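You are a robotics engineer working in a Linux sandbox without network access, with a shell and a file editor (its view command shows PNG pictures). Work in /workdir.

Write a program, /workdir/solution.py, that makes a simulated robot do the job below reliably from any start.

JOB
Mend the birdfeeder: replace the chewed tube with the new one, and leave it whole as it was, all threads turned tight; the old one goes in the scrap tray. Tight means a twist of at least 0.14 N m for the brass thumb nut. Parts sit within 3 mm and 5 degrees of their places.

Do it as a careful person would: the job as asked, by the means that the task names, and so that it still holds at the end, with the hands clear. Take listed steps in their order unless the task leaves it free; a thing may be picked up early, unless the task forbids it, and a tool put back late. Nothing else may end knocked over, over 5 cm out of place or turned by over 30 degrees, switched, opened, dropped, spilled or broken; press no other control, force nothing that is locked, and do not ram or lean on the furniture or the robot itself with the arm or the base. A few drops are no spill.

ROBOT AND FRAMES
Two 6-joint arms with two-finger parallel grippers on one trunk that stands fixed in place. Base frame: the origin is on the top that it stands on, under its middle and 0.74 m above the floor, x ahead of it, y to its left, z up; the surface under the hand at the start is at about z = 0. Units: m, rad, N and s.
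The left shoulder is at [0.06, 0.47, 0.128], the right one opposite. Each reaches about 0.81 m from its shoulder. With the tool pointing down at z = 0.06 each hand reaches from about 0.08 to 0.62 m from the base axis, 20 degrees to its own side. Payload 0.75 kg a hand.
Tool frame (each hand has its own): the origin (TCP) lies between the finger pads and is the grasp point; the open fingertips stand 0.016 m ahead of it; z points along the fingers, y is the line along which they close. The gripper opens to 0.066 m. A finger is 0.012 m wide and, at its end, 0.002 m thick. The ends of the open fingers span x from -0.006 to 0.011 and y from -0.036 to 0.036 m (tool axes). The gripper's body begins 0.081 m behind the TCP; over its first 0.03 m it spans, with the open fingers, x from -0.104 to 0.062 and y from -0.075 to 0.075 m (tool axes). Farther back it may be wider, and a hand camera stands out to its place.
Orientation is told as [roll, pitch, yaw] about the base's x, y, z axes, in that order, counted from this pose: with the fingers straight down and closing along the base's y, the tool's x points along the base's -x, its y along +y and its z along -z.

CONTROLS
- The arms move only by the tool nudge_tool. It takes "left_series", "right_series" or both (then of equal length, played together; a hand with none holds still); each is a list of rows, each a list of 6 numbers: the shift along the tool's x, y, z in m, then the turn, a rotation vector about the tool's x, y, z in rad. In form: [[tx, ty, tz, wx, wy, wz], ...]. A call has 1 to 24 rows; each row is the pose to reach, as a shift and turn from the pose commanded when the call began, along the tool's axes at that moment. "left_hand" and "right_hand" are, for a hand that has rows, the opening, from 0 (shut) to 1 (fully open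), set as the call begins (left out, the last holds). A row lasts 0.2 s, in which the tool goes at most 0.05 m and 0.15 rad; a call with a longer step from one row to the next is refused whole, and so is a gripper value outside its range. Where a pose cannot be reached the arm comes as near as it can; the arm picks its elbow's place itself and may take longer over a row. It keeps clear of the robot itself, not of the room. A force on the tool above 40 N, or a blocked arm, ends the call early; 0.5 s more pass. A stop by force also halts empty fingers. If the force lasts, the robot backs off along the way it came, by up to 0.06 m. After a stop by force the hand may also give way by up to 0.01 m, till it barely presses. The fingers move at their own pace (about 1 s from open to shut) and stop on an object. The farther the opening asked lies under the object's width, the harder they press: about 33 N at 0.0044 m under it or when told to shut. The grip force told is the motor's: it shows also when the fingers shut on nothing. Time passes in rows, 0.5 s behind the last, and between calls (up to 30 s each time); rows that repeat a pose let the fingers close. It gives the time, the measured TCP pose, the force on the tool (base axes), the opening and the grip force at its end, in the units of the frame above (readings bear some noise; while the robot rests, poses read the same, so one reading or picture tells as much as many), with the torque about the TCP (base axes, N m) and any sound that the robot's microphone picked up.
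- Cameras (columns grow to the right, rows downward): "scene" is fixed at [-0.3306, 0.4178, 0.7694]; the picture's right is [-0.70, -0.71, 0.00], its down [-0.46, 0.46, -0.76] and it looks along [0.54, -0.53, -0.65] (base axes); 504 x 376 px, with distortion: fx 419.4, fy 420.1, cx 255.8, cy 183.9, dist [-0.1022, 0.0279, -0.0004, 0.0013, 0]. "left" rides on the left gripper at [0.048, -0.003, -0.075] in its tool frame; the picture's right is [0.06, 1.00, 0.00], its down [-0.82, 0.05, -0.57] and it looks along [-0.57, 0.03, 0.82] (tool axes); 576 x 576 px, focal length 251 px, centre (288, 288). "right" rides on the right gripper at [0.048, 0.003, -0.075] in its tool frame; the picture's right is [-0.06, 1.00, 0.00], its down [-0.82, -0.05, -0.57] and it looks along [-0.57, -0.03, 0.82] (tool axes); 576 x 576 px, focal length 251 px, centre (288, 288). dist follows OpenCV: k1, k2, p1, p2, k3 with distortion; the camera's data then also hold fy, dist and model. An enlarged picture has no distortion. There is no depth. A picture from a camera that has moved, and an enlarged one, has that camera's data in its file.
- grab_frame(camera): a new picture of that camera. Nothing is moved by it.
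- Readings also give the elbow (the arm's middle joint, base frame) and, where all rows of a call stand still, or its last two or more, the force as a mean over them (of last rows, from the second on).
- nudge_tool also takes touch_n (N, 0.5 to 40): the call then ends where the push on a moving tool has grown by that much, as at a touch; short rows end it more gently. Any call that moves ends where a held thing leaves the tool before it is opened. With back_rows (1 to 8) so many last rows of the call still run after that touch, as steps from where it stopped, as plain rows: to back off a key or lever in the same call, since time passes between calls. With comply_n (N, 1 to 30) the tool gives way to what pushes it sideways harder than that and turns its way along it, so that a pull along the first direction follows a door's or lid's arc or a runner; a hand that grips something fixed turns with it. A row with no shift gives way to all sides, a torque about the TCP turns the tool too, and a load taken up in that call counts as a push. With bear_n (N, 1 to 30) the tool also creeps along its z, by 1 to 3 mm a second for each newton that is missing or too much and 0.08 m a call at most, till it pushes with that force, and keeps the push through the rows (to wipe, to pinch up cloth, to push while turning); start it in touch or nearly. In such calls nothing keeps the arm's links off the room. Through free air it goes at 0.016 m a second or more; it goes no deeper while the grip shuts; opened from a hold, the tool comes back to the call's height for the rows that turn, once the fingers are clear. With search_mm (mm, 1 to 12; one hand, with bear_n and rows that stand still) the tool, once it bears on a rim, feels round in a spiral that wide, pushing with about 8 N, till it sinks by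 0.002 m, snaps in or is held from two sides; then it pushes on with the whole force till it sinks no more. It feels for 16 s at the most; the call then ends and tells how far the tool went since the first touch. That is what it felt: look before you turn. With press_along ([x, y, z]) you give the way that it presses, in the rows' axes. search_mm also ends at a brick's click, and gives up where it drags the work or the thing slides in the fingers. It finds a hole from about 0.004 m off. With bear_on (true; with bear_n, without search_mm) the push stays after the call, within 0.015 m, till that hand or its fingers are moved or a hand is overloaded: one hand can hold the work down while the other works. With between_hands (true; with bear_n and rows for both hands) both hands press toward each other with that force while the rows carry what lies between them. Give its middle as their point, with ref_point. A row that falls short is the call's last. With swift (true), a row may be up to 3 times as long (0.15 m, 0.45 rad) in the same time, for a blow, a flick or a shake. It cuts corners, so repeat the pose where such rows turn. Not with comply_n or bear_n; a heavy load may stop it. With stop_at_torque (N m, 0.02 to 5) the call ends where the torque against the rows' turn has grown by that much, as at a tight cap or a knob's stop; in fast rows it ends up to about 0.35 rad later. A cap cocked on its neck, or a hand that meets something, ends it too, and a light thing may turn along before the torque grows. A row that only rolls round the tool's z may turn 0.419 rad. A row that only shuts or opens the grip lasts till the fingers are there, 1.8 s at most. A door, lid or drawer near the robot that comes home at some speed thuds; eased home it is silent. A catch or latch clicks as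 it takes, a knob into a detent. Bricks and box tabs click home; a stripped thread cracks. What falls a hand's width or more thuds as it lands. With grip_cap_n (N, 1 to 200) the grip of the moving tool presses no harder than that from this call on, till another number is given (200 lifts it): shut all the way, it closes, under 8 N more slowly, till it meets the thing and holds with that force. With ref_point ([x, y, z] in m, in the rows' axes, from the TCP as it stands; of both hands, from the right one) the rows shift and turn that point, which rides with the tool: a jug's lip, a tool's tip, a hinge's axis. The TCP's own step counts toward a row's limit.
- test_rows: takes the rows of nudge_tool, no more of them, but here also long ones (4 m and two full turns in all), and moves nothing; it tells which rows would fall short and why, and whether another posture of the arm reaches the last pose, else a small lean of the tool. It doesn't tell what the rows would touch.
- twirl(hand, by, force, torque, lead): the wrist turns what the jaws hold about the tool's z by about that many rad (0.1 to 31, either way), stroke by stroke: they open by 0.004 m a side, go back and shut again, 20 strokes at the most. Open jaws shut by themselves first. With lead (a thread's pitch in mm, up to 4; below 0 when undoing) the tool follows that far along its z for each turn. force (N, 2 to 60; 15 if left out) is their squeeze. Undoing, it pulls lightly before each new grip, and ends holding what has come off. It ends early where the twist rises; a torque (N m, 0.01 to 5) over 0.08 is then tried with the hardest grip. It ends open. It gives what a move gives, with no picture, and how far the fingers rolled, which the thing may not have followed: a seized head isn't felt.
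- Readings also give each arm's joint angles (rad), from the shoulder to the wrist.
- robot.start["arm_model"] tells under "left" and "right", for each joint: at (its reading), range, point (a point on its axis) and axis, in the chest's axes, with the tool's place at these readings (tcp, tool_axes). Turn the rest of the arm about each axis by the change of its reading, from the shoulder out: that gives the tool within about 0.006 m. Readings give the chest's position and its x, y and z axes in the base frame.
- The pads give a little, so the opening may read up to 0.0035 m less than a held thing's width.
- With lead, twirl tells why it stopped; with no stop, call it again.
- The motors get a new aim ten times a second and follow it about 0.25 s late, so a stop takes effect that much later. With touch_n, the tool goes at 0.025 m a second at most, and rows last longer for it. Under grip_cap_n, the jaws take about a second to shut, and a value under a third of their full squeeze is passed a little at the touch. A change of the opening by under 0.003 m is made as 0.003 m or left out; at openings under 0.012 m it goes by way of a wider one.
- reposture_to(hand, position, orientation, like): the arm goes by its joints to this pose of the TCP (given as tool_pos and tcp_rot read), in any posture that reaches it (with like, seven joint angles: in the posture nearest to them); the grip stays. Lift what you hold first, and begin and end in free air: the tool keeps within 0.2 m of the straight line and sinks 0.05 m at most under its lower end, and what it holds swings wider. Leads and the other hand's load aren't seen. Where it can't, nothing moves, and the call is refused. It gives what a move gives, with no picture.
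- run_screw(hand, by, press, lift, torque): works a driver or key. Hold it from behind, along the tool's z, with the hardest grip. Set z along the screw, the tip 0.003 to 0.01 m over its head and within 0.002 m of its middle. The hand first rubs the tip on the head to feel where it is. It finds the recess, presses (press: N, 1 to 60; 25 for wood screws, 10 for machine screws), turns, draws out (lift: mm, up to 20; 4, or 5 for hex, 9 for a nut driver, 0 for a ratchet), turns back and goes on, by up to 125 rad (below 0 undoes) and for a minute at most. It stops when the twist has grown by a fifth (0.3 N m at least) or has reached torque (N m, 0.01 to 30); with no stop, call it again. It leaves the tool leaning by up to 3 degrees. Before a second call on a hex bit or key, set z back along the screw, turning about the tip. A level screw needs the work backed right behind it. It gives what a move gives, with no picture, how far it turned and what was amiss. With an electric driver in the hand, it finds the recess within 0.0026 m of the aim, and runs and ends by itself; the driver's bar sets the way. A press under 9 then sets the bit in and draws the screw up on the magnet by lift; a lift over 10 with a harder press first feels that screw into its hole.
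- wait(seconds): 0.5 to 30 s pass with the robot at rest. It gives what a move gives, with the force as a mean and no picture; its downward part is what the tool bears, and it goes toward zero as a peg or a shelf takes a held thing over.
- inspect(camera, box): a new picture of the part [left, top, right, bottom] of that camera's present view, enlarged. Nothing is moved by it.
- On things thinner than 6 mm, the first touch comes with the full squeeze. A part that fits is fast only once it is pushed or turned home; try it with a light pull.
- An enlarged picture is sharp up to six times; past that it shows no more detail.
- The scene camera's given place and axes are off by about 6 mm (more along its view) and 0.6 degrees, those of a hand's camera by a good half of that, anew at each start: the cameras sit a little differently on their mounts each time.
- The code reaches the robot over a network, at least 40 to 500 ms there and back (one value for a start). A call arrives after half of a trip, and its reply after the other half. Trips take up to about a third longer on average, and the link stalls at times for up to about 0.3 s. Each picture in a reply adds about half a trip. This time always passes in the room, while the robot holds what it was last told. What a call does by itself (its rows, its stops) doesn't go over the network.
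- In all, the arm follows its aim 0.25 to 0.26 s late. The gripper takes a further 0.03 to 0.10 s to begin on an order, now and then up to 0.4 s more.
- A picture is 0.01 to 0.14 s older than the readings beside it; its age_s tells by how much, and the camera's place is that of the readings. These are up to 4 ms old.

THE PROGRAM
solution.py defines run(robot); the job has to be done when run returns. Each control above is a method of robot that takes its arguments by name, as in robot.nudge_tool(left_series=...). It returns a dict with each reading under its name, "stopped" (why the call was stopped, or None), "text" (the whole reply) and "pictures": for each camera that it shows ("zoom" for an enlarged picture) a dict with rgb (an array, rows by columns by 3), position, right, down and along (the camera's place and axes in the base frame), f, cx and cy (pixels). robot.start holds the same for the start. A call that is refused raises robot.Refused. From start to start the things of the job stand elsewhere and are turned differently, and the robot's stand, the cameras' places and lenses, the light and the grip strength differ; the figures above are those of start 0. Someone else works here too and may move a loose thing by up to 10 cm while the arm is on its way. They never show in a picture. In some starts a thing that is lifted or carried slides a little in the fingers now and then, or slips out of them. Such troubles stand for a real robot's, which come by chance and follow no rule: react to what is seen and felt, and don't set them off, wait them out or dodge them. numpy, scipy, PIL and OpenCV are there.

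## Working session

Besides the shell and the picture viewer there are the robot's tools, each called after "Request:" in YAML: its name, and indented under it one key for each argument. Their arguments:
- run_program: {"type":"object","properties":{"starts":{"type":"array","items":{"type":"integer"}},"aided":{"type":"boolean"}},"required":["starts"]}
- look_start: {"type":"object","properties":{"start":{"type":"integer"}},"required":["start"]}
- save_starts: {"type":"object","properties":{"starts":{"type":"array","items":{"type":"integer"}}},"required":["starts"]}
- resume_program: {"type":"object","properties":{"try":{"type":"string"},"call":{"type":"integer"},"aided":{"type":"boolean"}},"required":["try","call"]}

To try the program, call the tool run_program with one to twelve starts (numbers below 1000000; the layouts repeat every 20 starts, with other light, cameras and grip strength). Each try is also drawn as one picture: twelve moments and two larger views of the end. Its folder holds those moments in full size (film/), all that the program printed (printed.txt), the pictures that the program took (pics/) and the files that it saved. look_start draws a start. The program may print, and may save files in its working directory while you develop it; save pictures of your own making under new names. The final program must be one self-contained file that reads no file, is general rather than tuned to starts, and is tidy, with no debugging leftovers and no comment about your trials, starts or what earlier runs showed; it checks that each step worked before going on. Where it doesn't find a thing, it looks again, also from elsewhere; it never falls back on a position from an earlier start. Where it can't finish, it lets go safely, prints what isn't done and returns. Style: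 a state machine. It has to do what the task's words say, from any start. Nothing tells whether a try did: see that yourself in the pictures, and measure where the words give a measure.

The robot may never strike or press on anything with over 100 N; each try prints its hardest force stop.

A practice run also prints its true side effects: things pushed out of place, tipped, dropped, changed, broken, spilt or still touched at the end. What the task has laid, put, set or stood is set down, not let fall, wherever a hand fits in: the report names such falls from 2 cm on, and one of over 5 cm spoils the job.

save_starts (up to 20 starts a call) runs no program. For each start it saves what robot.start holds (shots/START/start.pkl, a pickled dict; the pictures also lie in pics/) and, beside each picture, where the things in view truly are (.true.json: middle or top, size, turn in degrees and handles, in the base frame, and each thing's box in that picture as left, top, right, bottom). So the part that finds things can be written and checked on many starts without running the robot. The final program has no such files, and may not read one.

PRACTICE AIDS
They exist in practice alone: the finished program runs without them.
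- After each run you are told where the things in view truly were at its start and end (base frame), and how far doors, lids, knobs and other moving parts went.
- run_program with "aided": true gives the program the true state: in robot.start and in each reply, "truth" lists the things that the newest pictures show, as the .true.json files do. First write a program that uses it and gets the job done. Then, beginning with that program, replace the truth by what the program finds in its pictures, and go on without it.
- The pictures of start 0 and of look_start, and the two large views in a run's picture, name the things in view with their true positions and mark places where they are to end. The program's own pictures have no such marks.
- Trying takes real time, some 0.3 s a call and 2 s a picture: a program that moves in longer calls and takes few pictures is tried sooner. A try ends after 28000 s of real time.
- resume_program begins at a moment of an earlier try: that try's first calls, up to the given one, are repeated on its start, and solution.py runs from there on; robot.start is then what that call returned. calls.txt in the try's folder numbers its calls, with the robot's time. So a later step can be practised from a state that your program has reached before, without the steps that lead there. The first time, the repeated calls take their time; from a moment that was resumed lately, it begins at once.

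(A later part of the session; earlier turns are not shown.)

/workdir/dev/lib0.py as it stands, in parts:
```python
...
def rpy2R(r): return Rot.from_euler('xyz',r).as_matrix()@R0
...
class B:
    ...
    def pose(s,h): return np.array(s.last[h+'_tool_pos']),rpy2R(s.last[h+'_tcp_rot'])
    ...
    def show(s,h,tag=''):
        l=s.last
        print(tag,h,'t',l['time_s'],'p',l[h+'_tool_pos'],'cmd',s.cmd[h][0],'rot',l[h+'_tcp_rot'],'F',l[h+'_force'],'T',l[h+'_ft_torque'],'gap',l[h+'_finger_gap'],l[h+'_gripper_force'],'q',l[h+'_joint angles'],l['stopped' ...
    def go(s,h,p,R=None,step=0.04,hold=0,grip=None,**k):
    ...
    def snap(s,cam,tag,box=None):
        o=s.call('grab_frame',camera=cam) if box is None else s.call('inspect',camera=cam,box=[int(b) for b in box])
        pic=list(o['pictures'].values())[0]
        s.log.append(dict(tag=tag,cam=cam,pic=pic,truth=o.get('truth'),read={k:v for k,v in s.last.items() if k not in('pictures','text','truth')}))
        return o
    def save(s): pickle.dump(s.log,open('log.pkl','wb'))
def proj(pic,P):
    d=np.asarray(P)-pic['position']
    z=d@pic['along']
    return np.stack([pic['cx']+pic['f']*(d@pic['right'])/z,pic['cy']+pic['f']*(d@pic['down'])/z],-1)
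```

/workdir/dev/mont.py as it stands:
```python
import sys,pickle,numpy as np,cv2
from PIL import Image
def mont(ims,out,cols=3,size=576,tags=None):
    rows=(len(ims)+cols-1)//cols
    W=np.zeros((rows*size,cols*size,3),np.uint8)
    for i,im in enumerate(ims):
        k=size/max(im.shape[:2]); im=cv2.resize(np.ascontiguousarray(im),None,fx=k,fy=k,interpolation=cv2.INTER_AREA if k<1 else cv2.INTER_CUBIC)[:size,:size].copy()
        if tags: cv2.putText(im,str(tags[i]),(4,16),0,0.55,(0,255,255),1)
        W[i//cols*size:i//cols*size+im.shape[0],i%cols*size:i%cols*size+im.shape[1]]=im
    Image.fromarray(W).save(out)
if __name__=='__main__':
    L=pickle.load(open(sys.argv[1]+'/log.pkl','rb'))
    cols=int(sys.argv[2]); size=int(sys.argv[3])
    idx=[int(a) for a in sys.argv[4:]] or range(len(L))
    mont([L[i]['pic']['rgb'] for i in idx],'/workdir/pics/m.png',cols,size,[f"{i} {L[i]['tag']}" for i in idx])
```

View /workdir/pics/m.png

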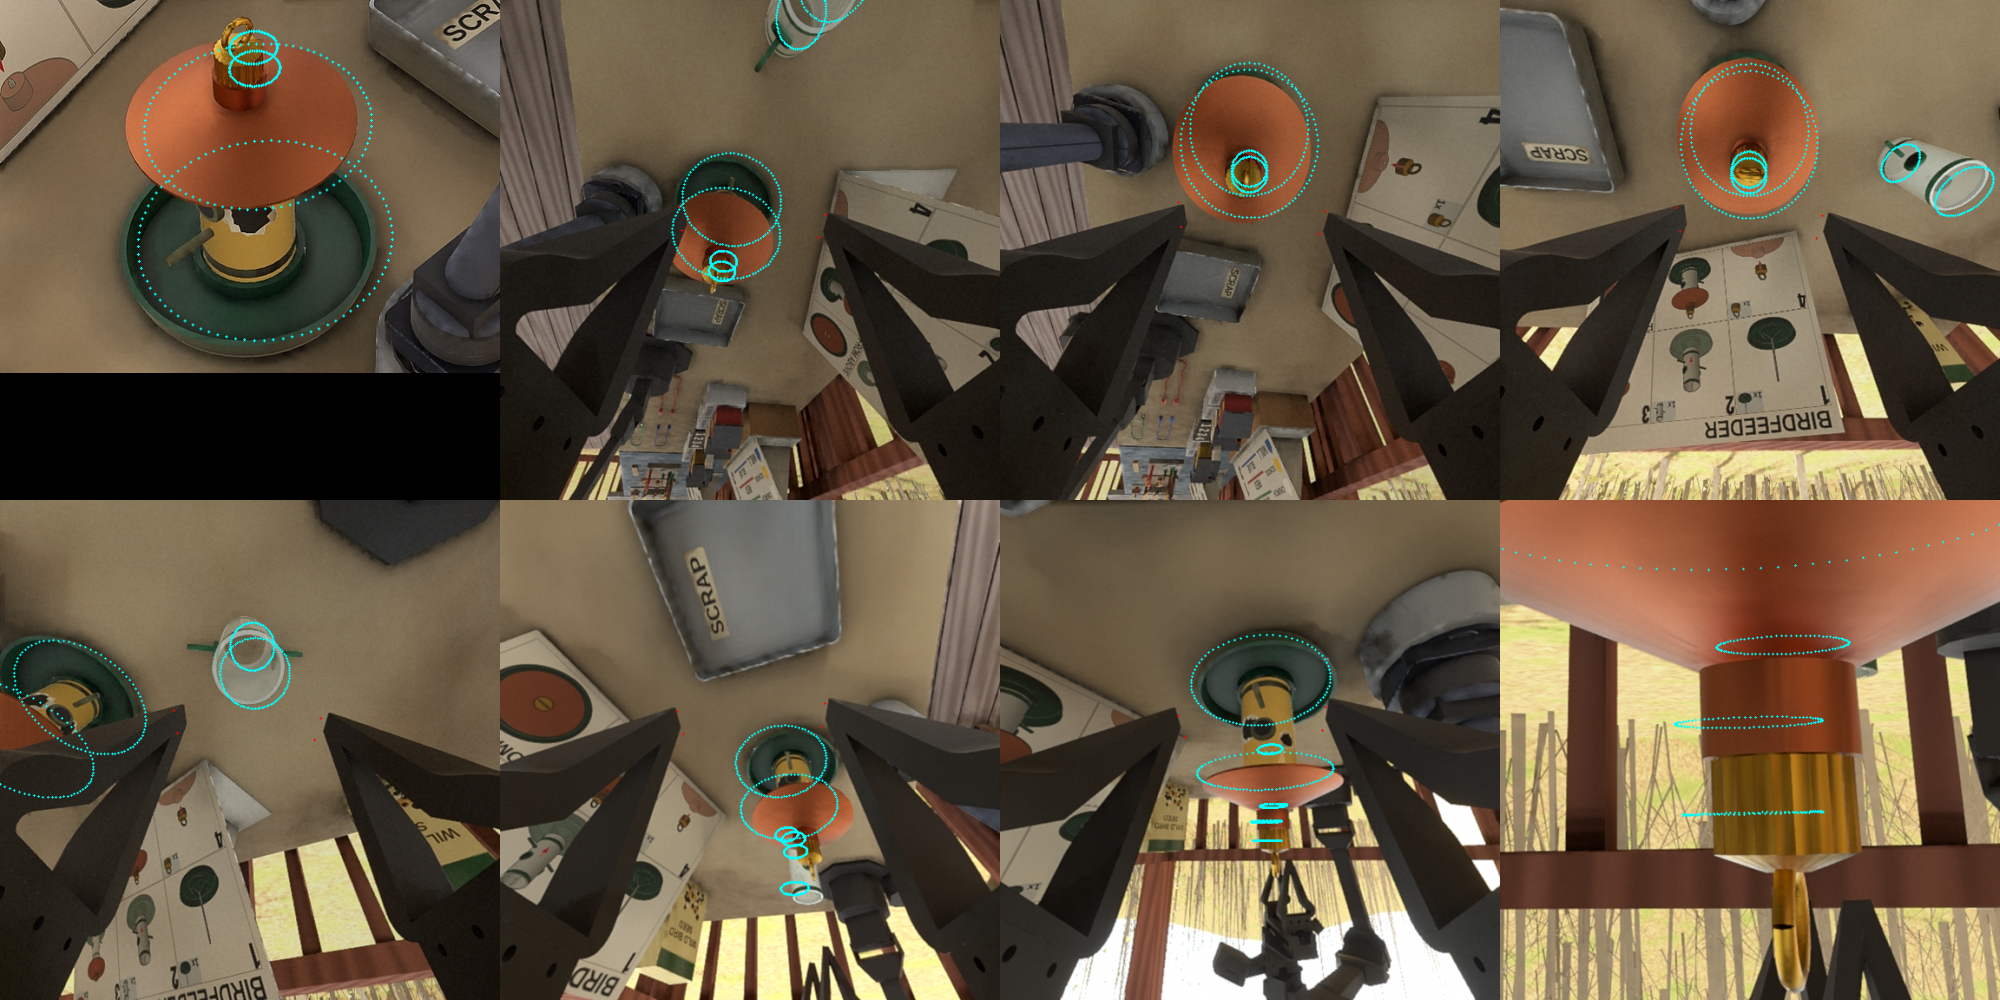

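```bash
cd /workdir/dev; cat > e2.py <<'EOF'
def zoomat(b,h,tag,P,rad):
    p,R=b.pose(h); s=1 if h=='left' else -1
    M=np.array([[.06*s,1,0],[-.82,.05*s,-.57],[-.57,.03*s,.82]])
    d=M@(R.T@(np.array(P)-p)-[.048,-.003*s,-.075])
    c=288+251*d[:2]/d[2]; r=min(287,max(48,251*rad/d[2]*np.linalg.norm(d)/d[2]))
    c=np.clip(c,r,576-r)
    return b.snap(h,tag,[c[0]-r,c[1]-r,c[0]+r,c[1]+r])
def run(robot):
    b=B(robot)
    T={t['name']:t for t in robot.start['truth']}
    F=np.array(T['feeder roof']['centre'])*[1,1,0]
    rng=np.random.default_rng(1)
    b.go('right',[0.25,-0.33,0.3],rpy2R([0,0,.6]))
    b.go('left',[0.25,0.33,0.3],rpy2R([0,0,-.6]))
    for h,s in(('left',1),('right',-1)):
        yaw=-s*1.37
        for g in (1,.6,.3,1):
            b.go(h,b.cmd[h][0],grip=g,hold=5)
            b.snap(h,'fing',[180,170,400,390])
        for dx,dy,z,pit,dyaw,rol in [(0,.14,.3,0,0,0),(0,.14,.2,0,0,0),(0,.08,.27,0,0,0),(0,.04,.28,0,0,0),(0,.04,.24,0,0,0),(0,0,.28,0,0,0),(0,0,.25,0,0,0),(0,0,.25,0,.8,0),(0,0,.25,0,1.6,0),(0,0,.25,0,0,0),(0,0,.25,0,-.5,0),(0,0,.25,0,0,0),(.06,.05,.27,0,0,0),(.06,.05,.27,0,-.5,0),(0,.05,.27,0,0,0),(-.03,.08,.27,0,0.3,0),(0,.05,.27,0,0,0),(0,.08,.27,0,0,.3),(0,.08,.27,0,0,-.3),(0,.08,.27,0,0,0),(0,.14,.2,-.3,0,0),(0,.14,.18,-.6,0,0),(0,.14,.2,0,0,0),(0,.14,.3,0,0,0)]:
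            b.go(h,F+[dx,s*dy,z],rpy2R([rol*s,pit,yaw+s*dyaw]),hold=1); b.show(h)
            zoomat(b,h,'cal',F+[0,0,.1],.115)
        if h=='right':
            b.go(h,F+[-.02,s*.13,.15],rpy2R([0,-.6,yaw]))
            b.go(h,F+[-.02,s*.13,.10],rpy2R([0,-.6,yaw]))
            for z in (.17,.12,.07,.02): zoomat(b,h,'side',F+[0,0,z],.04 if z in(.17,.07) else .085)
            b.go(h,F+[0,s*.14,.25],rpy2R([0,0,yaw]))
        b.go(h,[0.25,s*0.33,0.3],rpy2R([0,0,-.6*s]))
    b.save()
EOF
cat lib0.py e2.py > ../solution.py
```

```text
(no output)
```

Request:
run_program:
  starts: [0,1]
  aided: true

```text
start 0: the program ran to its end; ended at 157 s after 123 calls; force stops 0; side effects: none; picture: runs/004_start0/film.png
truly, at the start (base frame, m): new tube middle [0.173, 0.26, 0.06], turned -116.0 degrees; feeder roof middle [0.15, 0.03, 0.142], turned -90.0 degrees; brass thumb nut middle [0.15, 0.03, 0.184], turned -90.0 degrees; chewed tube middle [0.15, 0.03, 0.066], turned -90.0 degrees; scrap top [0.15, -0.24, 0.004], turned -90.0 degrees; bird seed carton middle [0.53, 0.4, 0.095], turned -78.0 degrees; feeder dish middle [0.15, 0.03, 0.086], turned -90.0 degrees; feeder leaflet middle [0.462, -0.042, 0.133], turned -73.0 degrees; scrap tray middle [0.15, -0.24, 0.02], turned -90.0 degrees
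truly, at the end (base frame, m): new tube middle [0.173, 0.26, 0.06], turned -116.0 degrees; feeder roof middle [0.15, 0.03, 0.142], turned -90.0 degrees; brass thumb nut middle [0.15, 0.03, 0.184], turned -90.0 degrees; chewed tube middle [0.15, 0.03, 0.066], turned -90.0 degrees; scrap top [0.15, -0.24, 0.004], turned -90.0 degrees; scrap tray middle [0.15, -0.24, 0.02], turned -90.0 degrees; bird seed carton middle [0.53, 0.4, 0.095], turned -78.0 degrees; feeder leaflet middle [0.462, -0.042, 0.133], turned -73.0 degrees; feeder dish middle [0.15, 0.03, 0.086], turned -90.0 degrees
1.88, 0.017] None
 right t 120.2 p [0.2109, -0.0255, 0.2421] cmd [ 0.21 -0.02  0.27] rot [-0.007, 0.043, 1.367] F [4.6, 14.0, 5.5] T [-0.23, 0.08, -0.02] gap 0.0652 0.1 q [1.248, 0.459, 0.0, 0.871, -0.014, 1.854, -0.122] None
 right t 122.6 p [0.2114, -0.0264, 0.2422] cmd [ 0.21 -0.02  0.27] rot [0.014, 0.042, 1.864] F [-0.2, -1.6, -3.0] T [0.06, 0.07, 0.02] gap 0.0652 0.0 q [1.248, 0.457, 0.0, 0.874, -0.014, 1.852, -0.621] None
 right t 125.1 p [0.1527, -0.0259, 0.2428] cmd [ 0.15 -0.02  0.27] rot [-0.011, 0.038, 1.372] F [3.0, 13.3, 5.5] T [-0.24, 0.0, 0.04] gap 0.0652 0.2 q [1.37, 0.384, 0.0, 0.991, -0.012, 1.806, -0.005] None
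 right t 127.5 p [0.1209, -0.055, 0.244] cmd [ 0.12 -0.05  0.27] rot [-0.026, 0.037, 1.067] F [1.9, 11.4, 4.6] T [-0.19, 0.1, 0.0] gap 0.0652 0.0 q [1.431, 0.246, 0.0, 1.194, -0.012, 1.745, 0.361] None
 right t 129.8 p [0.1467, -0.0306, 0.2541] cmd [ 0.15 -0.02  0.27] rot [-0.012, 0.011, 1.368] F [-3.1, -12.3, -6.9] T [0.23, -0.1, -0.03] gap 0.0652 0.1 q [1.381, 0.342, 0.0, 1.016, -0.012, 1.794, 0.009] None
 right t 132.0 p [0.1493, -0.0548, 0.2433] cmd [ 0.15 -0.05  0.27] rot [-0.312, 0.038, 1.374] F [1.3, 12.1, 4.9] T [-0.24, 0.06, -0.05] gap 0.0652 0.0 q [1.501, 0.269, 0.0, 1.194, -0.309, 1.749, 0.077] None
 right t 134.8 p [0.1509, -0.0577, 0.2481] cmd [ 0.15 -0.05  0.27] rot [0.286, 0.028, 1.368] F [-1.5, -3.2, -4.5] T [0.18, -0.12, -0.13] gap 0.0652 0.1 q [1.223, 0.258, 0.0, 1.189, 0.284, 1.758, -0.098] None
 right t 137.1 p [0.1513, -0.0578, 0.2418] cmd [ 0.15 -0.05  0.27] rot [-0.009, 0.051, 1.373] F [1.4, 2.4, -1.8] T [-0.19, 0.08, 0.03] gap 0.0652 0.0 q [1.358, 0.262, 0.0, 1.18, -0.009, 1.752, -0.019] None
 right t 139.3 p [0.1484, -0.1182, 0.1816] cmd [ 0.15 -0.11  0.2 ] rot [-0.016, -0.267, 1.375] F [1.6, 7.6, 2.0] T [-0.21, -0.04, 0.01] gap 0.0652 0.0 q [1.326, -0.145, 0.0, 1.915, -0.002, 1.105, -0.047] None
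 right t 141.6 p [0.1496, -0.119, 0.1612] cmd [ 0.15 -0.11  0.18] rot [-0.016, -0.565, 1.379] F [1.1, 7.3, 1.2] T [-0.25, 0.02, 0.03] gap 0.0652 0.1 q [1.309, -0.283, 0.0, 2.204, 0.037, 0.656, -0.089] None
 right t 144.2 p [0.1502, -0.1222, 0.1866] cmd [ 0.15 -0.11  0.2 ] rot [-0.012, 0.007, 1.37] F [-2.3, -7.2, -3.0] T [0.22, 0.05, 0.03] gap 0.0652 0.0 q [1.325, 0.014, 0.0, 1.693, -0.012, 1.442, -0.045] None
 right t 146.4 p [0.1487, -0.121, 0.2874] cmd [ 0.15 -0.11  0.3 ] rot [-0.012, 0.007, 1.368] F [-1.9, -8.2, -6.8] T [0.24, -0.07, 0.03] gap 0.0652 0.0 q [1.328, 0.028, 0.0, 1.339, -0.014, 1.782, -0.044] None

start 1: the program ran to its end; ended at 127 s after 123 calls; force stops 0; side effects: none; picture: runs/004_start1/film.png
truly, at the start (base frame, m): new tube middle [0.239, 0.269, 0.06], turned 43.0 degrees; feeder roof middle [0.15, 0.08, 0.142], turned -90.0 degrees; brass thumb nut middle [0.15, 0.08, 0.184], turned -90.0 degrees; chewed tube middle [0.15, 0.08, 0.066], turned -90.0 degrees; scrap top [0.15, -0.19, 0.004], turned -90.0 degrees; feeder leaflet middle [0.441, 0.068, 0.133], turned -94.0 degrees; bird seed carton middle [0.53, 0.45, 0.095], turned -78.0 degrees; feeder dish middle [0.15, 0.08, 0.086], turned -90.0 degrees; scrap tray middle [0.15, -0.19, 0.02], turned -90.0 degrees
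truly, at the end (base frame, m): new tube middle [0.239, 0.269, 0.06], turned 43.0 degrees; feeder roof middle [0.161, 0.082, 0.142], turned -92.0 degrees; brass thumb nut middle [0.161, 0.082, 0.184], turned -92.0 degrees; chewed tube middle [0.161, 0.082, 0.066], turned -92.0 degrees; scrap top [0.15, -0.19, 0.004], turned -90.0 degrees; scrap tray middle [0.15, -0.19, 0.02], turned -90.0 degrees; bird seed carton middle [0.53, 0.45, 0.095], turned -78.0 degrees; feeder leaflet middle [0.441, 0.068, 0.133], turned -94.0 degrees; feeder dish middle [0.161, 0.082, 0.086], turned -92.0 degrees
.0 q [1.4, 0.663, 0.0, 0.667, -0.012, 1.855, 0.023] None
 right t 97.9 p [0.2087, -0.0113, 0.2203] cmd [0.21 0.03 0.27] rot [-0.007, 0.047, 1.37] F [4.3, 14.8, 5.4] T [-0.18, 0.1, 0.0] gap 0.0659 0.1 q [1.262, 0.504, 0.0, 0.873, -0.012, 1.812, -0.112] None
 right t 99.8 p [0.2103, -0.0122, 0.2203] cmd [0.21 0.03 0.27] rot [0.013, 0.043, 1.866] F [4.5, 12.6, 4.8] T [-0.19, 0.11, -0.02] gap 0.0659 0.0 q [1.258, 0.499, 0.0, 0.881, -0.016, 1.805, -0.611] None
 right t 101.8 p [0.1517, -0.0127, 0.2207] cmd [0.15 0.03 0.27] rot [-0.012, 0.042, 1.369] F [2.7, 13.7, 4.6] T [-0.2, 0.03, 0.03] gap 0.0659 0.0 q [1.379, 0.424, 0.0, 1.004, -0.012, 1.758, 0.007] None
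 right t 103.5 p [0.1207, -0.0409, 0.2231] cmd [0.12 0.   0.27] rot [-0.025, 0.031, 1.068] F [1.6, 11.1, 3.3] T [-0.21, 0.06, 0.0] gap 0.0659 0.1 q [1.435, 0.286, 0.0, 1.206, -0.012, 1.689, 0.365] None
 right t 105.3 p [0.1491, -0.0146, 0.2361] cmd [0.15 0.03 0.27] rot [-0.012, 0.009, 1.367] F [-1.8, -10.7, -5.8] T [0.24, -0.12, -0.02] gap 0.0659 0.1 q [1.382, 0.396, 0.0, 0.993, -0.012, 1.763, 0.014] None
 right t 107.1 p [0.1499, -0.0415, 0.2225] cmd [0.15 0.   0.27] rot [-0.311, 0.047, 1.367] F [0.5, 11.3, 3.7] T [-0.2, 0.09, -0.02] gap 0.0659 0.0 q [1.499, 0.323, 0.0, 1.185, -0.305, 1.717, 0.093] None
 right t 109.3 p [0.1509, -0.0417, 0.2268] cmd [0.15 0.   0.27] rot [0.288, 0.026, 1.363] F [2.8, 8.3, 3.1] T [0.14, -0.14, -0.08] gap 0.0659 0.1 q [1.234, 0.307, 0.0, 1.19, 0.284, 1.705, -0.096] None
 right t 111.0 p [0.1504, -0.0432, 0.2202] cmd [0.15 0.   0.27] rot [-0.011, 0.049, 1.369] F [1.4, 2.7, -2.9] T [-0.11, 0.09, 0.01] gap 0.0659 0.1 q [1.367, 0.305, 0.0, 1.187, -0.01, 1.698, -0.003] None
 right t 112.8 p [0.1492, -0.1046, 0.1607] cmd [ 0.15 -0.06  0.2 ] rot [-0.014, -0.266, 1.37] F [1.6, 8.5, 1.6] T [-0.18, 0.04, -0.02] gap 0.0659 0.0 q [1.333, -0.084, 0.0, 1.92, -0.005, 1.042, -0.033] None
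 right t 114.5 p [0.15, -0.1056, 0.1409] cmd [ 0.15 -0.06  0.18] rot [-0.019, -0.566, 1.382] F [2.2, 6.7, -0.2] T [-0.2, 0.09, 0.01] gap 0.0659 0.0 q [1.321, -0.211, 0.0, 2.21, 0.024, 0.579, -0.072] None
 right t 116.7 p [0.1506, -0.1084, 0.1666] cmd [ 0.15 -0.06  0.2 ] rot [-0.01, 0.005, 1.374] F [-0.8, -7.5, -2.0] T [0.21, 0.0, 0.0] gap 0.0659 0.2 q [1.332, 0.066, 0.0, 1.696, -0.01, 1.384, -0.042] None
 right t 118.4 p [0.1499, -0.1063, 0.2653] cmd [ 0.15 -0.06  0.3 ] rot [-0.01, 0.009, 1.373] F [-1.1, -7.0, -5.2] T [0.22, -0.01, 0.01] gap 0.0659 0.1 q [1.333, 0.066, 0.0, 1.365, -0.01, 1.721, -0.042] None
```

```bash
cd /workdir; cut -c1-235 runs/004_start1/printed.txt | sed 's/F \[.*gap//' | sed -n '1,38p'; python3 dev/mont.py runs/004_start0 4 500 0 1 2 28 56 57 58 59 4 7 24 25
```

```text
 left t 15.4 p [0.1505, 0.2239, 0.2978] cmd [0.15 0.22 0.3 ] rot [0.007, 0.004, -1.365]  0.0659 0.0 q [1.223, -0.295, 0.0, 1.648, -0.007, 1.792, -0.143] None
 left t 17.2 p [0.1509, 0.2183, 0.2003] cmd [0.15 0.22 0.2 ] rot [0.007, 0.002, -1.37]  0.0659 0.0 q [1.229, -0.295, 0.0, 1.974, -0.007, 1.464, -0.143] None
 left t 19.0 p [0.1486, 0.163, 0.2696] cmd [0.15 0.16 0.27] rot [0.007, -0.004, -1.37]  0.0659 0.0 q [1.293, -0.127, 0.0, 1.578, -0.007, 1.688, -0.077] None
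 left t 20.5 p [0.1493, 0.1224, 0.2795] cmd [0.15 0.12 0.28] rot [0.007, -0.004, -1.37]  0.0659 0.1 q [1.323, 0.012, 0.0, 1.386, -0.007, 1.742, -0.049] None
 left t 22.1 p [0.1496, 0.1196, 0.2375] cmd [0.15 0.12 0.24] rot [0.007, 0.007, -1.372]  0.0659 0.0 q [1.325, 0.012, 0.0, 1.525, -0.007, 1.611, -0.049] None
 left t 23.6 p [0.1495, 0.0828, 0.2768] cmd [0.15 0.08 0.28] rot [0.007, -0.002, -1.372]  0.0659 0.1 q [1.347, 0.15, 0.0, 1.216, -0.009, 1.775, -0.026] None
 left t 25.0 p [0.1501, 0.079, 0.247] cmd [0.15 0.08 0.25] rot [0.007, 0.007, -1.374]  0.0659 0.0 q [1.349, 0.152, 0.0, 1.316, -0.009, 1.682, -0.026] None
 left t 27.4 p [0.1503, 0.0792, 0.2468] cmd [0.15 0.08 0.25] rot [0.012, -0.002, -0.574]  0.0659 0.0 q [1.349, 0.152, 0.0, 1.316, -0.009, 1.682, 0.773] None
 left t 29.8 p [0.1501, 0.0794, 0.2469] cmd [0.15 0.08 0.25] rot [0.009, -0.008, 0.223]  0.0659 0.2 q [1.349, 0.152, 0.0, 1.316, -0.009, 1.684, 1.571] None
 left t 33.3 p [0.1504, 0.0794, 0.247] cmd [0.15 0.08 0.25] rot [0.01, 0.009, -1.361]  0.0659 0.1 q [1.349, 0.152, 0.0, 1.316, -0.01, 1.684, -0.016] None
 left t 35.2 p [0.1504, 0.0794, 0.2471] cmd [0.15 0.08 0.25] rot [0.007, 0.012, -1.862]  0.0659 0.1 q [1.351, 0.152, 0.0, 1.316, -0.012, 1.684, -0.513] None
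 left t 37.2 p [0.1496, 0.0795, 0.2474] cmd [0.15 0.08 0.25] rot [0.011, 0.011, -1.374]  0.0659 0.1 q [1.351, 0.152, 0.0, 1.314, -0.01, 1.686, -0.026] None
 left t 39.0 p [0.2107, 0.1234, 0.2629] cmd [0.21 0.13 0.27] rot [0.007, 0.016, -1.37]  0.0659 0.1 q [1.166, 0.08, 0.0, 1.354, -0.01, 1.721, -0.206] None
 left t 40.9 p [0.2111, 0.1252, 0.2622] cmd [0.21 0.13 0.27] rot [-0.007, 0.019, -1.864]  0.0659 0.0 q [1.162, 0.079, 0.0, 1.36, -0.009, 1.723, -0.703] None
 left t 42.9 p [0.1512, 0.1261, 0.2622] cmd [0.15 0.13 0.27] rot [0.009, 0.02, -1.372]  0.0659 0.2 q [1.318, 0.007, 0.0, 1.449, -0.01, 1.705, -0.056] None
 left t 44.6 p [0.121, 0.1559, 0.266] cmd [0.12 0.16 0.27] rot [0.017, 0.012, -1.073]  0.0659 0.0 q [1.388, -0.113, 0.0, 1.574, -0.012, 1.698, 0.312] None
 left t 46.4 p [0.1481, 0.1328, 0.2687] cmd [0.15 0.13 0.27] rot [0.009, 0.002, -1.374]  0.0659 0.1 q [1.319, -0.028, 0.0, 1.468, -0.009, 1.703, -0.056] None
 left t 48.1 p [0.1501, 0.1569, 0.2654] cmd [0.15 0.16 0.27] rot [0.307, 0.018, -1.374]  0.0659 0.2 q [1.475, -0.096, 0.0, 1.588, -0.305, 1.693, 0.068] None
 left t 50.2 p [0.1494, 0.1606, 0.2708] cmd [0.15 0.16 0.27] rot [-0.284, -0.003, -1.365]  0.0659 0.1 q [1.121, -0.093, 0.0, 1.562, 0.279, 1.733, -0.209] None
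 left t 52.0 p [0.1502, 0.1588, 0.2634] cmd [0.15 0.16 0.27] rot [0.005, 0.023, -1.374]  0.0659 0.0 q [1.293, -0.098, 0.0, 1.566, -0.009, 1.696, -0.082] None
 left t 53.7 p [0.1515, 0.2182, 0.1978] cmd [0.15 0.22 0.2 ] rot [0.009, -0.292, -1.377]  0.0659 0.1 q [1.189, -0.485, 0.0, 2.162, 0.049, 1.176, -0.199] None
 left t 55.5 p [0.1503, 0.2196, 0.1784] cmd [0.15 0.22 0.18] rot [0.012, -0.59, -1.377]  0.0659 0.1 q [1.131, -0.663, 0.0, 2.424, 0.173, 0.812, -0.326] None
 left t 57.6 p [0.15, 0.2221, 0.1988] cmd [0.15 0.22 0.2 ] rot [0.007, -0.009, -1.365]  0.0659 0.0 q [1.227, -0.314, 0.0, 1.997, -0.007, 1.452, -0.138] None
 left t 59.4 p [0.1486, 0.2226, 0.3002] cmd [0.15 0.22 0.3 ] rot [0.009, -0.001, -1.37]  0.0659 0.0 q [1.234, -0.295, 0.0, 1.639, -0.009, 1.794, -0.14] None
 right t 74.3 p [0.1495, -0.0606, 0.2966] cmd [ 0.15 -0.06  0.3 ] rot [-0.014, 0.007, 1.365]  0.0659 0.1 q [1.361, 0.265, 0.0, 0.986, -0.014, 1.899, -0.007] None
 right t 76.1 p [0.1508, -0.057, 0.1837] cmd [ 0.15 -0.06  0.2 ] rot [-0.014, 0.04, 1.368]  0.0659 0.0 q [1.361, 0.248, 0.0, 1.393, -0.014, 1.541, -0.009] None
 right t 77.9 p [0.1496, 0.001, 0.2651] cmd [0.15 0.   0.27] rot [-0.014, 0.009, 1.37]  0.0659 0.1 q [1.389, 0.52, 0.0, 0.689, -0.014, 1.941, 0.012] None
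 right t 79.2 p [0.1502, 0.019, 0.2698] cmd [0.15 0.04 0.28] rot [-0.014, 0.009, 1.37]  0.0659 0.0 q [1.393, 0.719, 0.0, 0.307, -0.016, 2.124, 0.014] None
 right t 80.8 p [0.1514, 0.0234, 0.2117] cmd [0.15 0.04 0.24] rot [-0.016, 0.047, 1.37]  0.0659 0.1 q [1.393, 0.607, 0.0, 0.726, -0.016, 1.857, 0.017] None
 right t 82.1 p [0.1508, 0.0353, 0.2462] cmd [0.15 0.08 0.28] rot [-0.014, 0.01, 1.37]  0.0659 0.0 q [1.398, 0.782, 0.0, 0.278, -0.016, 2.093, 0.019] None
 right t 83.8 p [0.1517, 0.038, 0.1964] cmd [0.15 0.08 0.25] rot [-0.016, 0.049, 1.37]  0.0659 0.0 q [1.398, 0.679, 0.0, 0.651, -0.016, 1.861, 0.023] None
 right t 86.3 p [0.1512, 0.0376, 0.1963] cmd [0.15 0.08 0.25] rot [-0.044, 0.023, 0.576]  0.0659 0.1 q [1.398, 0.672, 0.0, 0.661, -0.014, 1.855, 0.819] None
 right t 88.6 p [0.1437, 0.0383, 0.1985] cmd [0.15 0.08 0.25] rot [-0.043, -0.011, -0.206]  0.0659 0.2 q [1.41, 0.668, 0.0, 0.661, -0.007, 1.855, 1.613] None
 right t 92.2 p [0.1507, 0.0372, 0.1994] cmd [0.15 0.08 0.25] rot [-0.014, 0.04, 1.367]  0.0659 0.0 q [1.398, 0.665, 0.0, 0.667, -0.012, 1.852, 0.028] None
 right t 94.2 p [0.1506, 0.0371, 0.1996] cmd [0.15 0.08 0.25] rot [0.007, 0.04, 1.864]  0.0659 0.1 q [1.398, 0.663, 0.0, 0.667, -0.012, 1.85, -0.469] None
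 right t 96.1 p [0.1497, 0.0363, 0.2] cmd [0.15 0.08 0.25] rot [-0.014, 0.043, 1.372]  0.0659 0.0 q [1.4, 0.663, 0.0, 0.667, -0.012, 1.855, 0.023] None
 right t 97.9 p [0.2087, -0.0113, 0.2203] cmd [0.21 0.03 0.27] rot [-0.007, 0.047, 1.37]  0.0659 0.1 q [1.262, 0.504, 0.0, 0.873, -0.012, 1.812, -0.112] None
 right t 99.8 p [0.2103, -0.0122, 0.2203] cmd [0.21 0.03 0.27] rot [0.013, 0.043, 1.866]  0.0659 0.0 q [1.258, 0.499, 0.0, 0.881, -0.016, 1.805, -0.611] None
```

View /workdir/pics/m.png

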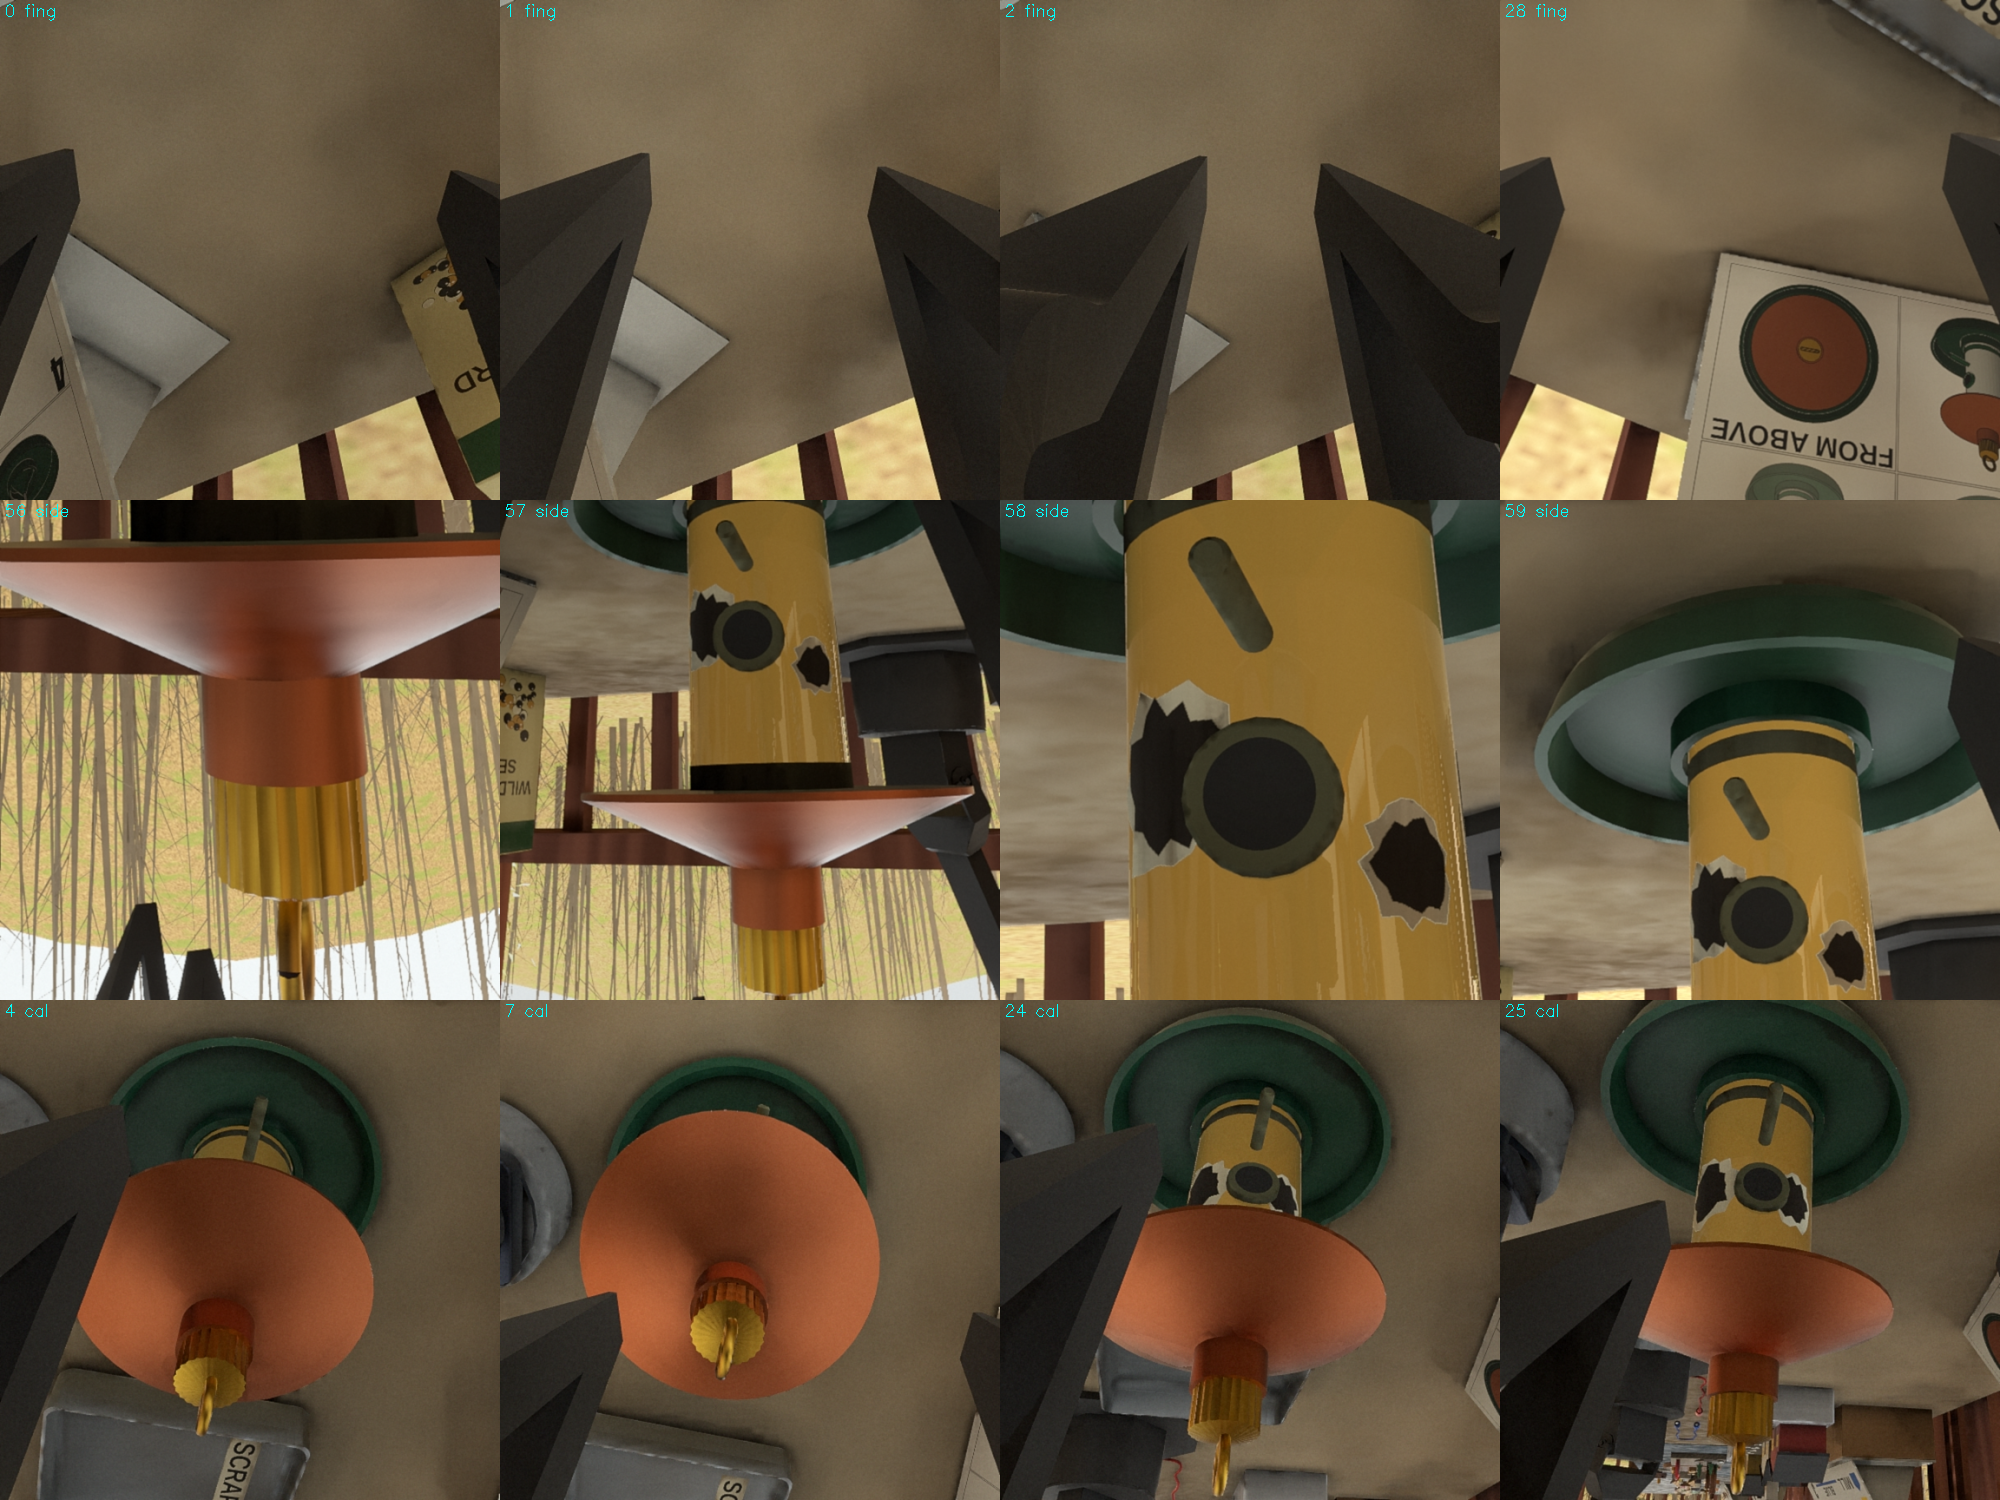

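```bash
cd /workdir/dev; cat > col.py <<'EOF'
from lib0 import *
import json
# colour statistics of the table, per camera and start
for s in range(20):
    d=pickle.load(open(f'../shots/{s}/start.pkl','rb')); out=[]
    for c in ('scene','left','right'):
        pic=d['pictures'][c]
        g=np.array([[x,y,0] for x in np.linspace(0,.3,30) for y in np.linspace(-.4,.4,60)])
        u=proj(pic,g).round().astype(int); H,W=pic['rgb'].shape[:2]
        u=u[(u[:,0]>=0)&(u[:,0]<W)&(u[:,1]>=0)&(u[:,1]<H)]
        v=cv2.GaussianBlur(pic['rgb'].astype('f'),(0,0),1.5)[u[:,1],u[:,0]]+4
        a=np.log(v[:,0]/v[:,1]);b=np.log(v[:,1]/v[:,2])
        k=(b>.12)&(b<.5)&(a>0)&(a<.3)&(v[:,1]>60)
        out.append('%s a %.2f b %.2f G %3d (%3d-%3d) sd %.3f %.3f'%(c,np.median(a[k]),np.median(b[k]),np.median(v[k,1]),*np.percentile(v[k,1],[10,90]),a[k].std(),b[k].std()))
    print(s,' | '.join(out))
EOF
python3 col.py; cat > o2.py <<'EOF'
from lib0 import *
from mont import mont
ims=[];tags=[]
for s in range(20):
    d=pickle.load(open(f'../shots/{s}/start.pkl','rb'))
    ims.append(d['pictures']['right' if s in(4,19) else 'left']['rgb']); tags.append(s)
mont(ims,'../pics/m.png',5,380,tags)
EOF
python3 o2.py
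```

```text
0 scene a 0.16 b 0.27 G 105 ( 79-118) sd 0.026 0.035 | left a 0.14 b 0.27 G  88 ( 75-100) sd 0.022 0.025 | right a 0.13 b 0.26 G  90 ( 69-102) sd 0.020 0.029
1 scene a 0.20 b 0.31 G 103 ( 77-116) sd 0.039 0.048 | left a 0.29 b 0.36 G 112 ( 84-125) sd 0.043 0.050 | right a 0.16 b 0.29 G 102 ( 79-115) sd 0.020 0.028
2 scene a 0.15 b 0.26 G 129 ( 73-151) sd 0.032 0.045 | left a 0.16 b 0.26 G 127 (107-136) sd 0.015 0.016 | right a 0.14 b 0.25 G 148 (119-163) sd 0.016 0.023
3 scene a 0.11 b 0.25 G 138 ( 89-167) sd 0.027 0.039 | left a 0.09 b 0.24 G 125 (108-151) sd 0.016 0.020 | right a 0.12 b 0.24 G 142 (108-162) sd 0.020 0.023
4 scene a 0.10 b 0.20 G 131 ( 91-160) sd 0.019 0.019 | left a 0.13 b 0.22 G 132 (102-157) sd 0.016 0.016 | right a 0.12 b 0.19 G 151 (126-159) sd 0.012 0.009
5 scene a 0.16 b 0.28 G 111 ( 79-128) sd 0.028 0.038 | left a 0.14 b 0.28 G 133 (100-152) sd 0.027 0.034 | right a 0.15 b 0.27 G 126 ( 95-144) sd 0.023 0.031
6 scene a 0.12 b 0.21 G 104 ( 75-122) sd 0.023 0.025 | left a 0.08 b 0.19 G 114 ( 98-140) sd 0.017 0.014 | right a 0.12 b 0.22 G 102 ( 83-136) sd 0.021 0.023
7 scene a 0.13 b 0.23 G 101 ( 72-112) sd 0.023 0.031 | left a 0.22 b 0.28 G 111 ( 84-126) sd 0.041 0.046 | right a 0.09 b 0.21 G  89 ( 71- 98) sd 0.018 0.022
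8 scene a 0.21 b 0.30 G 106 ( 77-126) sd 0.046 0.056 | left a 0.21 b 0.31 G 119 ( 99-126) sd 0.013 0.009 | right a 0.21 b 0.30 G 108 ( 79-119) sd 0.024 0.035
9 scene a 0.19 b 0.21 G 109 ( 78-135) sd 0.027 0.039 | left a 0.08 b 0.16 G 145 (115-162) sd 0.019 0.014 | right a 0.14 b 0.19 G 136 (110-167) sd 0.012 0.016
10 scene a 0.19 b 0.26 G 121 ( 82-140) sd 0.028 0.034 | left a 0.17 b 0.26 G 118 (102-140) sd 0.021 0.015 | right a 0.17 b 0.24 G 107 ( 81-118) sd 0.024 0.034
11 scene a 0.12 b 0.18 G 117 ( 77-130) sd 0.019 0.029 | left a 0.14 b 0.18 G 128 ( 79-139) sd 0.014 0.011 | right a 0.11 b 0.17 G 102 ( 71-140) sd 0.013 0.014
12 scene a 0.10 b 0.24 G 136 ( 86-155) sd 0.026 0.036 | left a 0.14 b 0.25 G 148 ( 97-159) sd 0.021 0.023 | right a 0.13 b 0.23 G 143 (101-199) sd 0.030 0.035
13 scene a 0.18 b 0.29 G 101 ( 71-130) sd 0.038 0.048 | left a 0.15 b 0.27 G 123 ( 84-142) sd 0.031 0.040 | right a 0.17 b 0.25 G 107 ( 76-122) sd 0.018 0.024
14 scene a 0.08 b 0.20 G 162 ( 96-184) sd 0.033 0.038 | left a 0.10 b 0.21 G 172 (103-186) sd 0.027 0.027 | right a 0.11 b 0.20 G 132 ( 89-197) sd 0.029 0.028
15 scene a 0.16 b 0.31 G 136 ( 83-150) sd 0.037 0.059 | left a 0.12 b 0.27 G 132 (110-147) sd 0.010 0.011 | right a 0.15 b 0.28 G 139 (112-157) sd 0.019 0.029
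16 scene a 0.19 b 0.30 G  99 ( 73-129) sd 0.047 0.059 | left a 0.16 b 0.28 G 137 (104-164) sd 0.028 0.032 | right a 0.19 b 0.29 G 121 ( 92-139) sd 0.022 0.028
17 scene a 0.13 b 0.25 G 117 ( 82-130) sd 0.027 0.034 | left a 0.15 b 0.28 G 110 ( 94-130) sd 0.013 0.013 | right a 0.19 b 0.29 G 116 ( 94-137) sd 0.016 0.023
18 scene a 0.15 b 0.24 G 103 ( 73-113) sd 0.028 0.038 | left a 0.14 b 0.25 G 105 ( 77-114) sd 0.021 0.029 | right a 0.20 b 0.30 G  99 ( 71-121) sd 0.036 0.055
19 scene a 0.12 b 0.18 G 146 (103-163) sd 0.024 0.028 | left a 0.11 b 0.19 G 132 (103-149) sd 0.012 0.016 | right a 0.12 b 0.18 G 159 (116-170) sd 0.018 0.019
```

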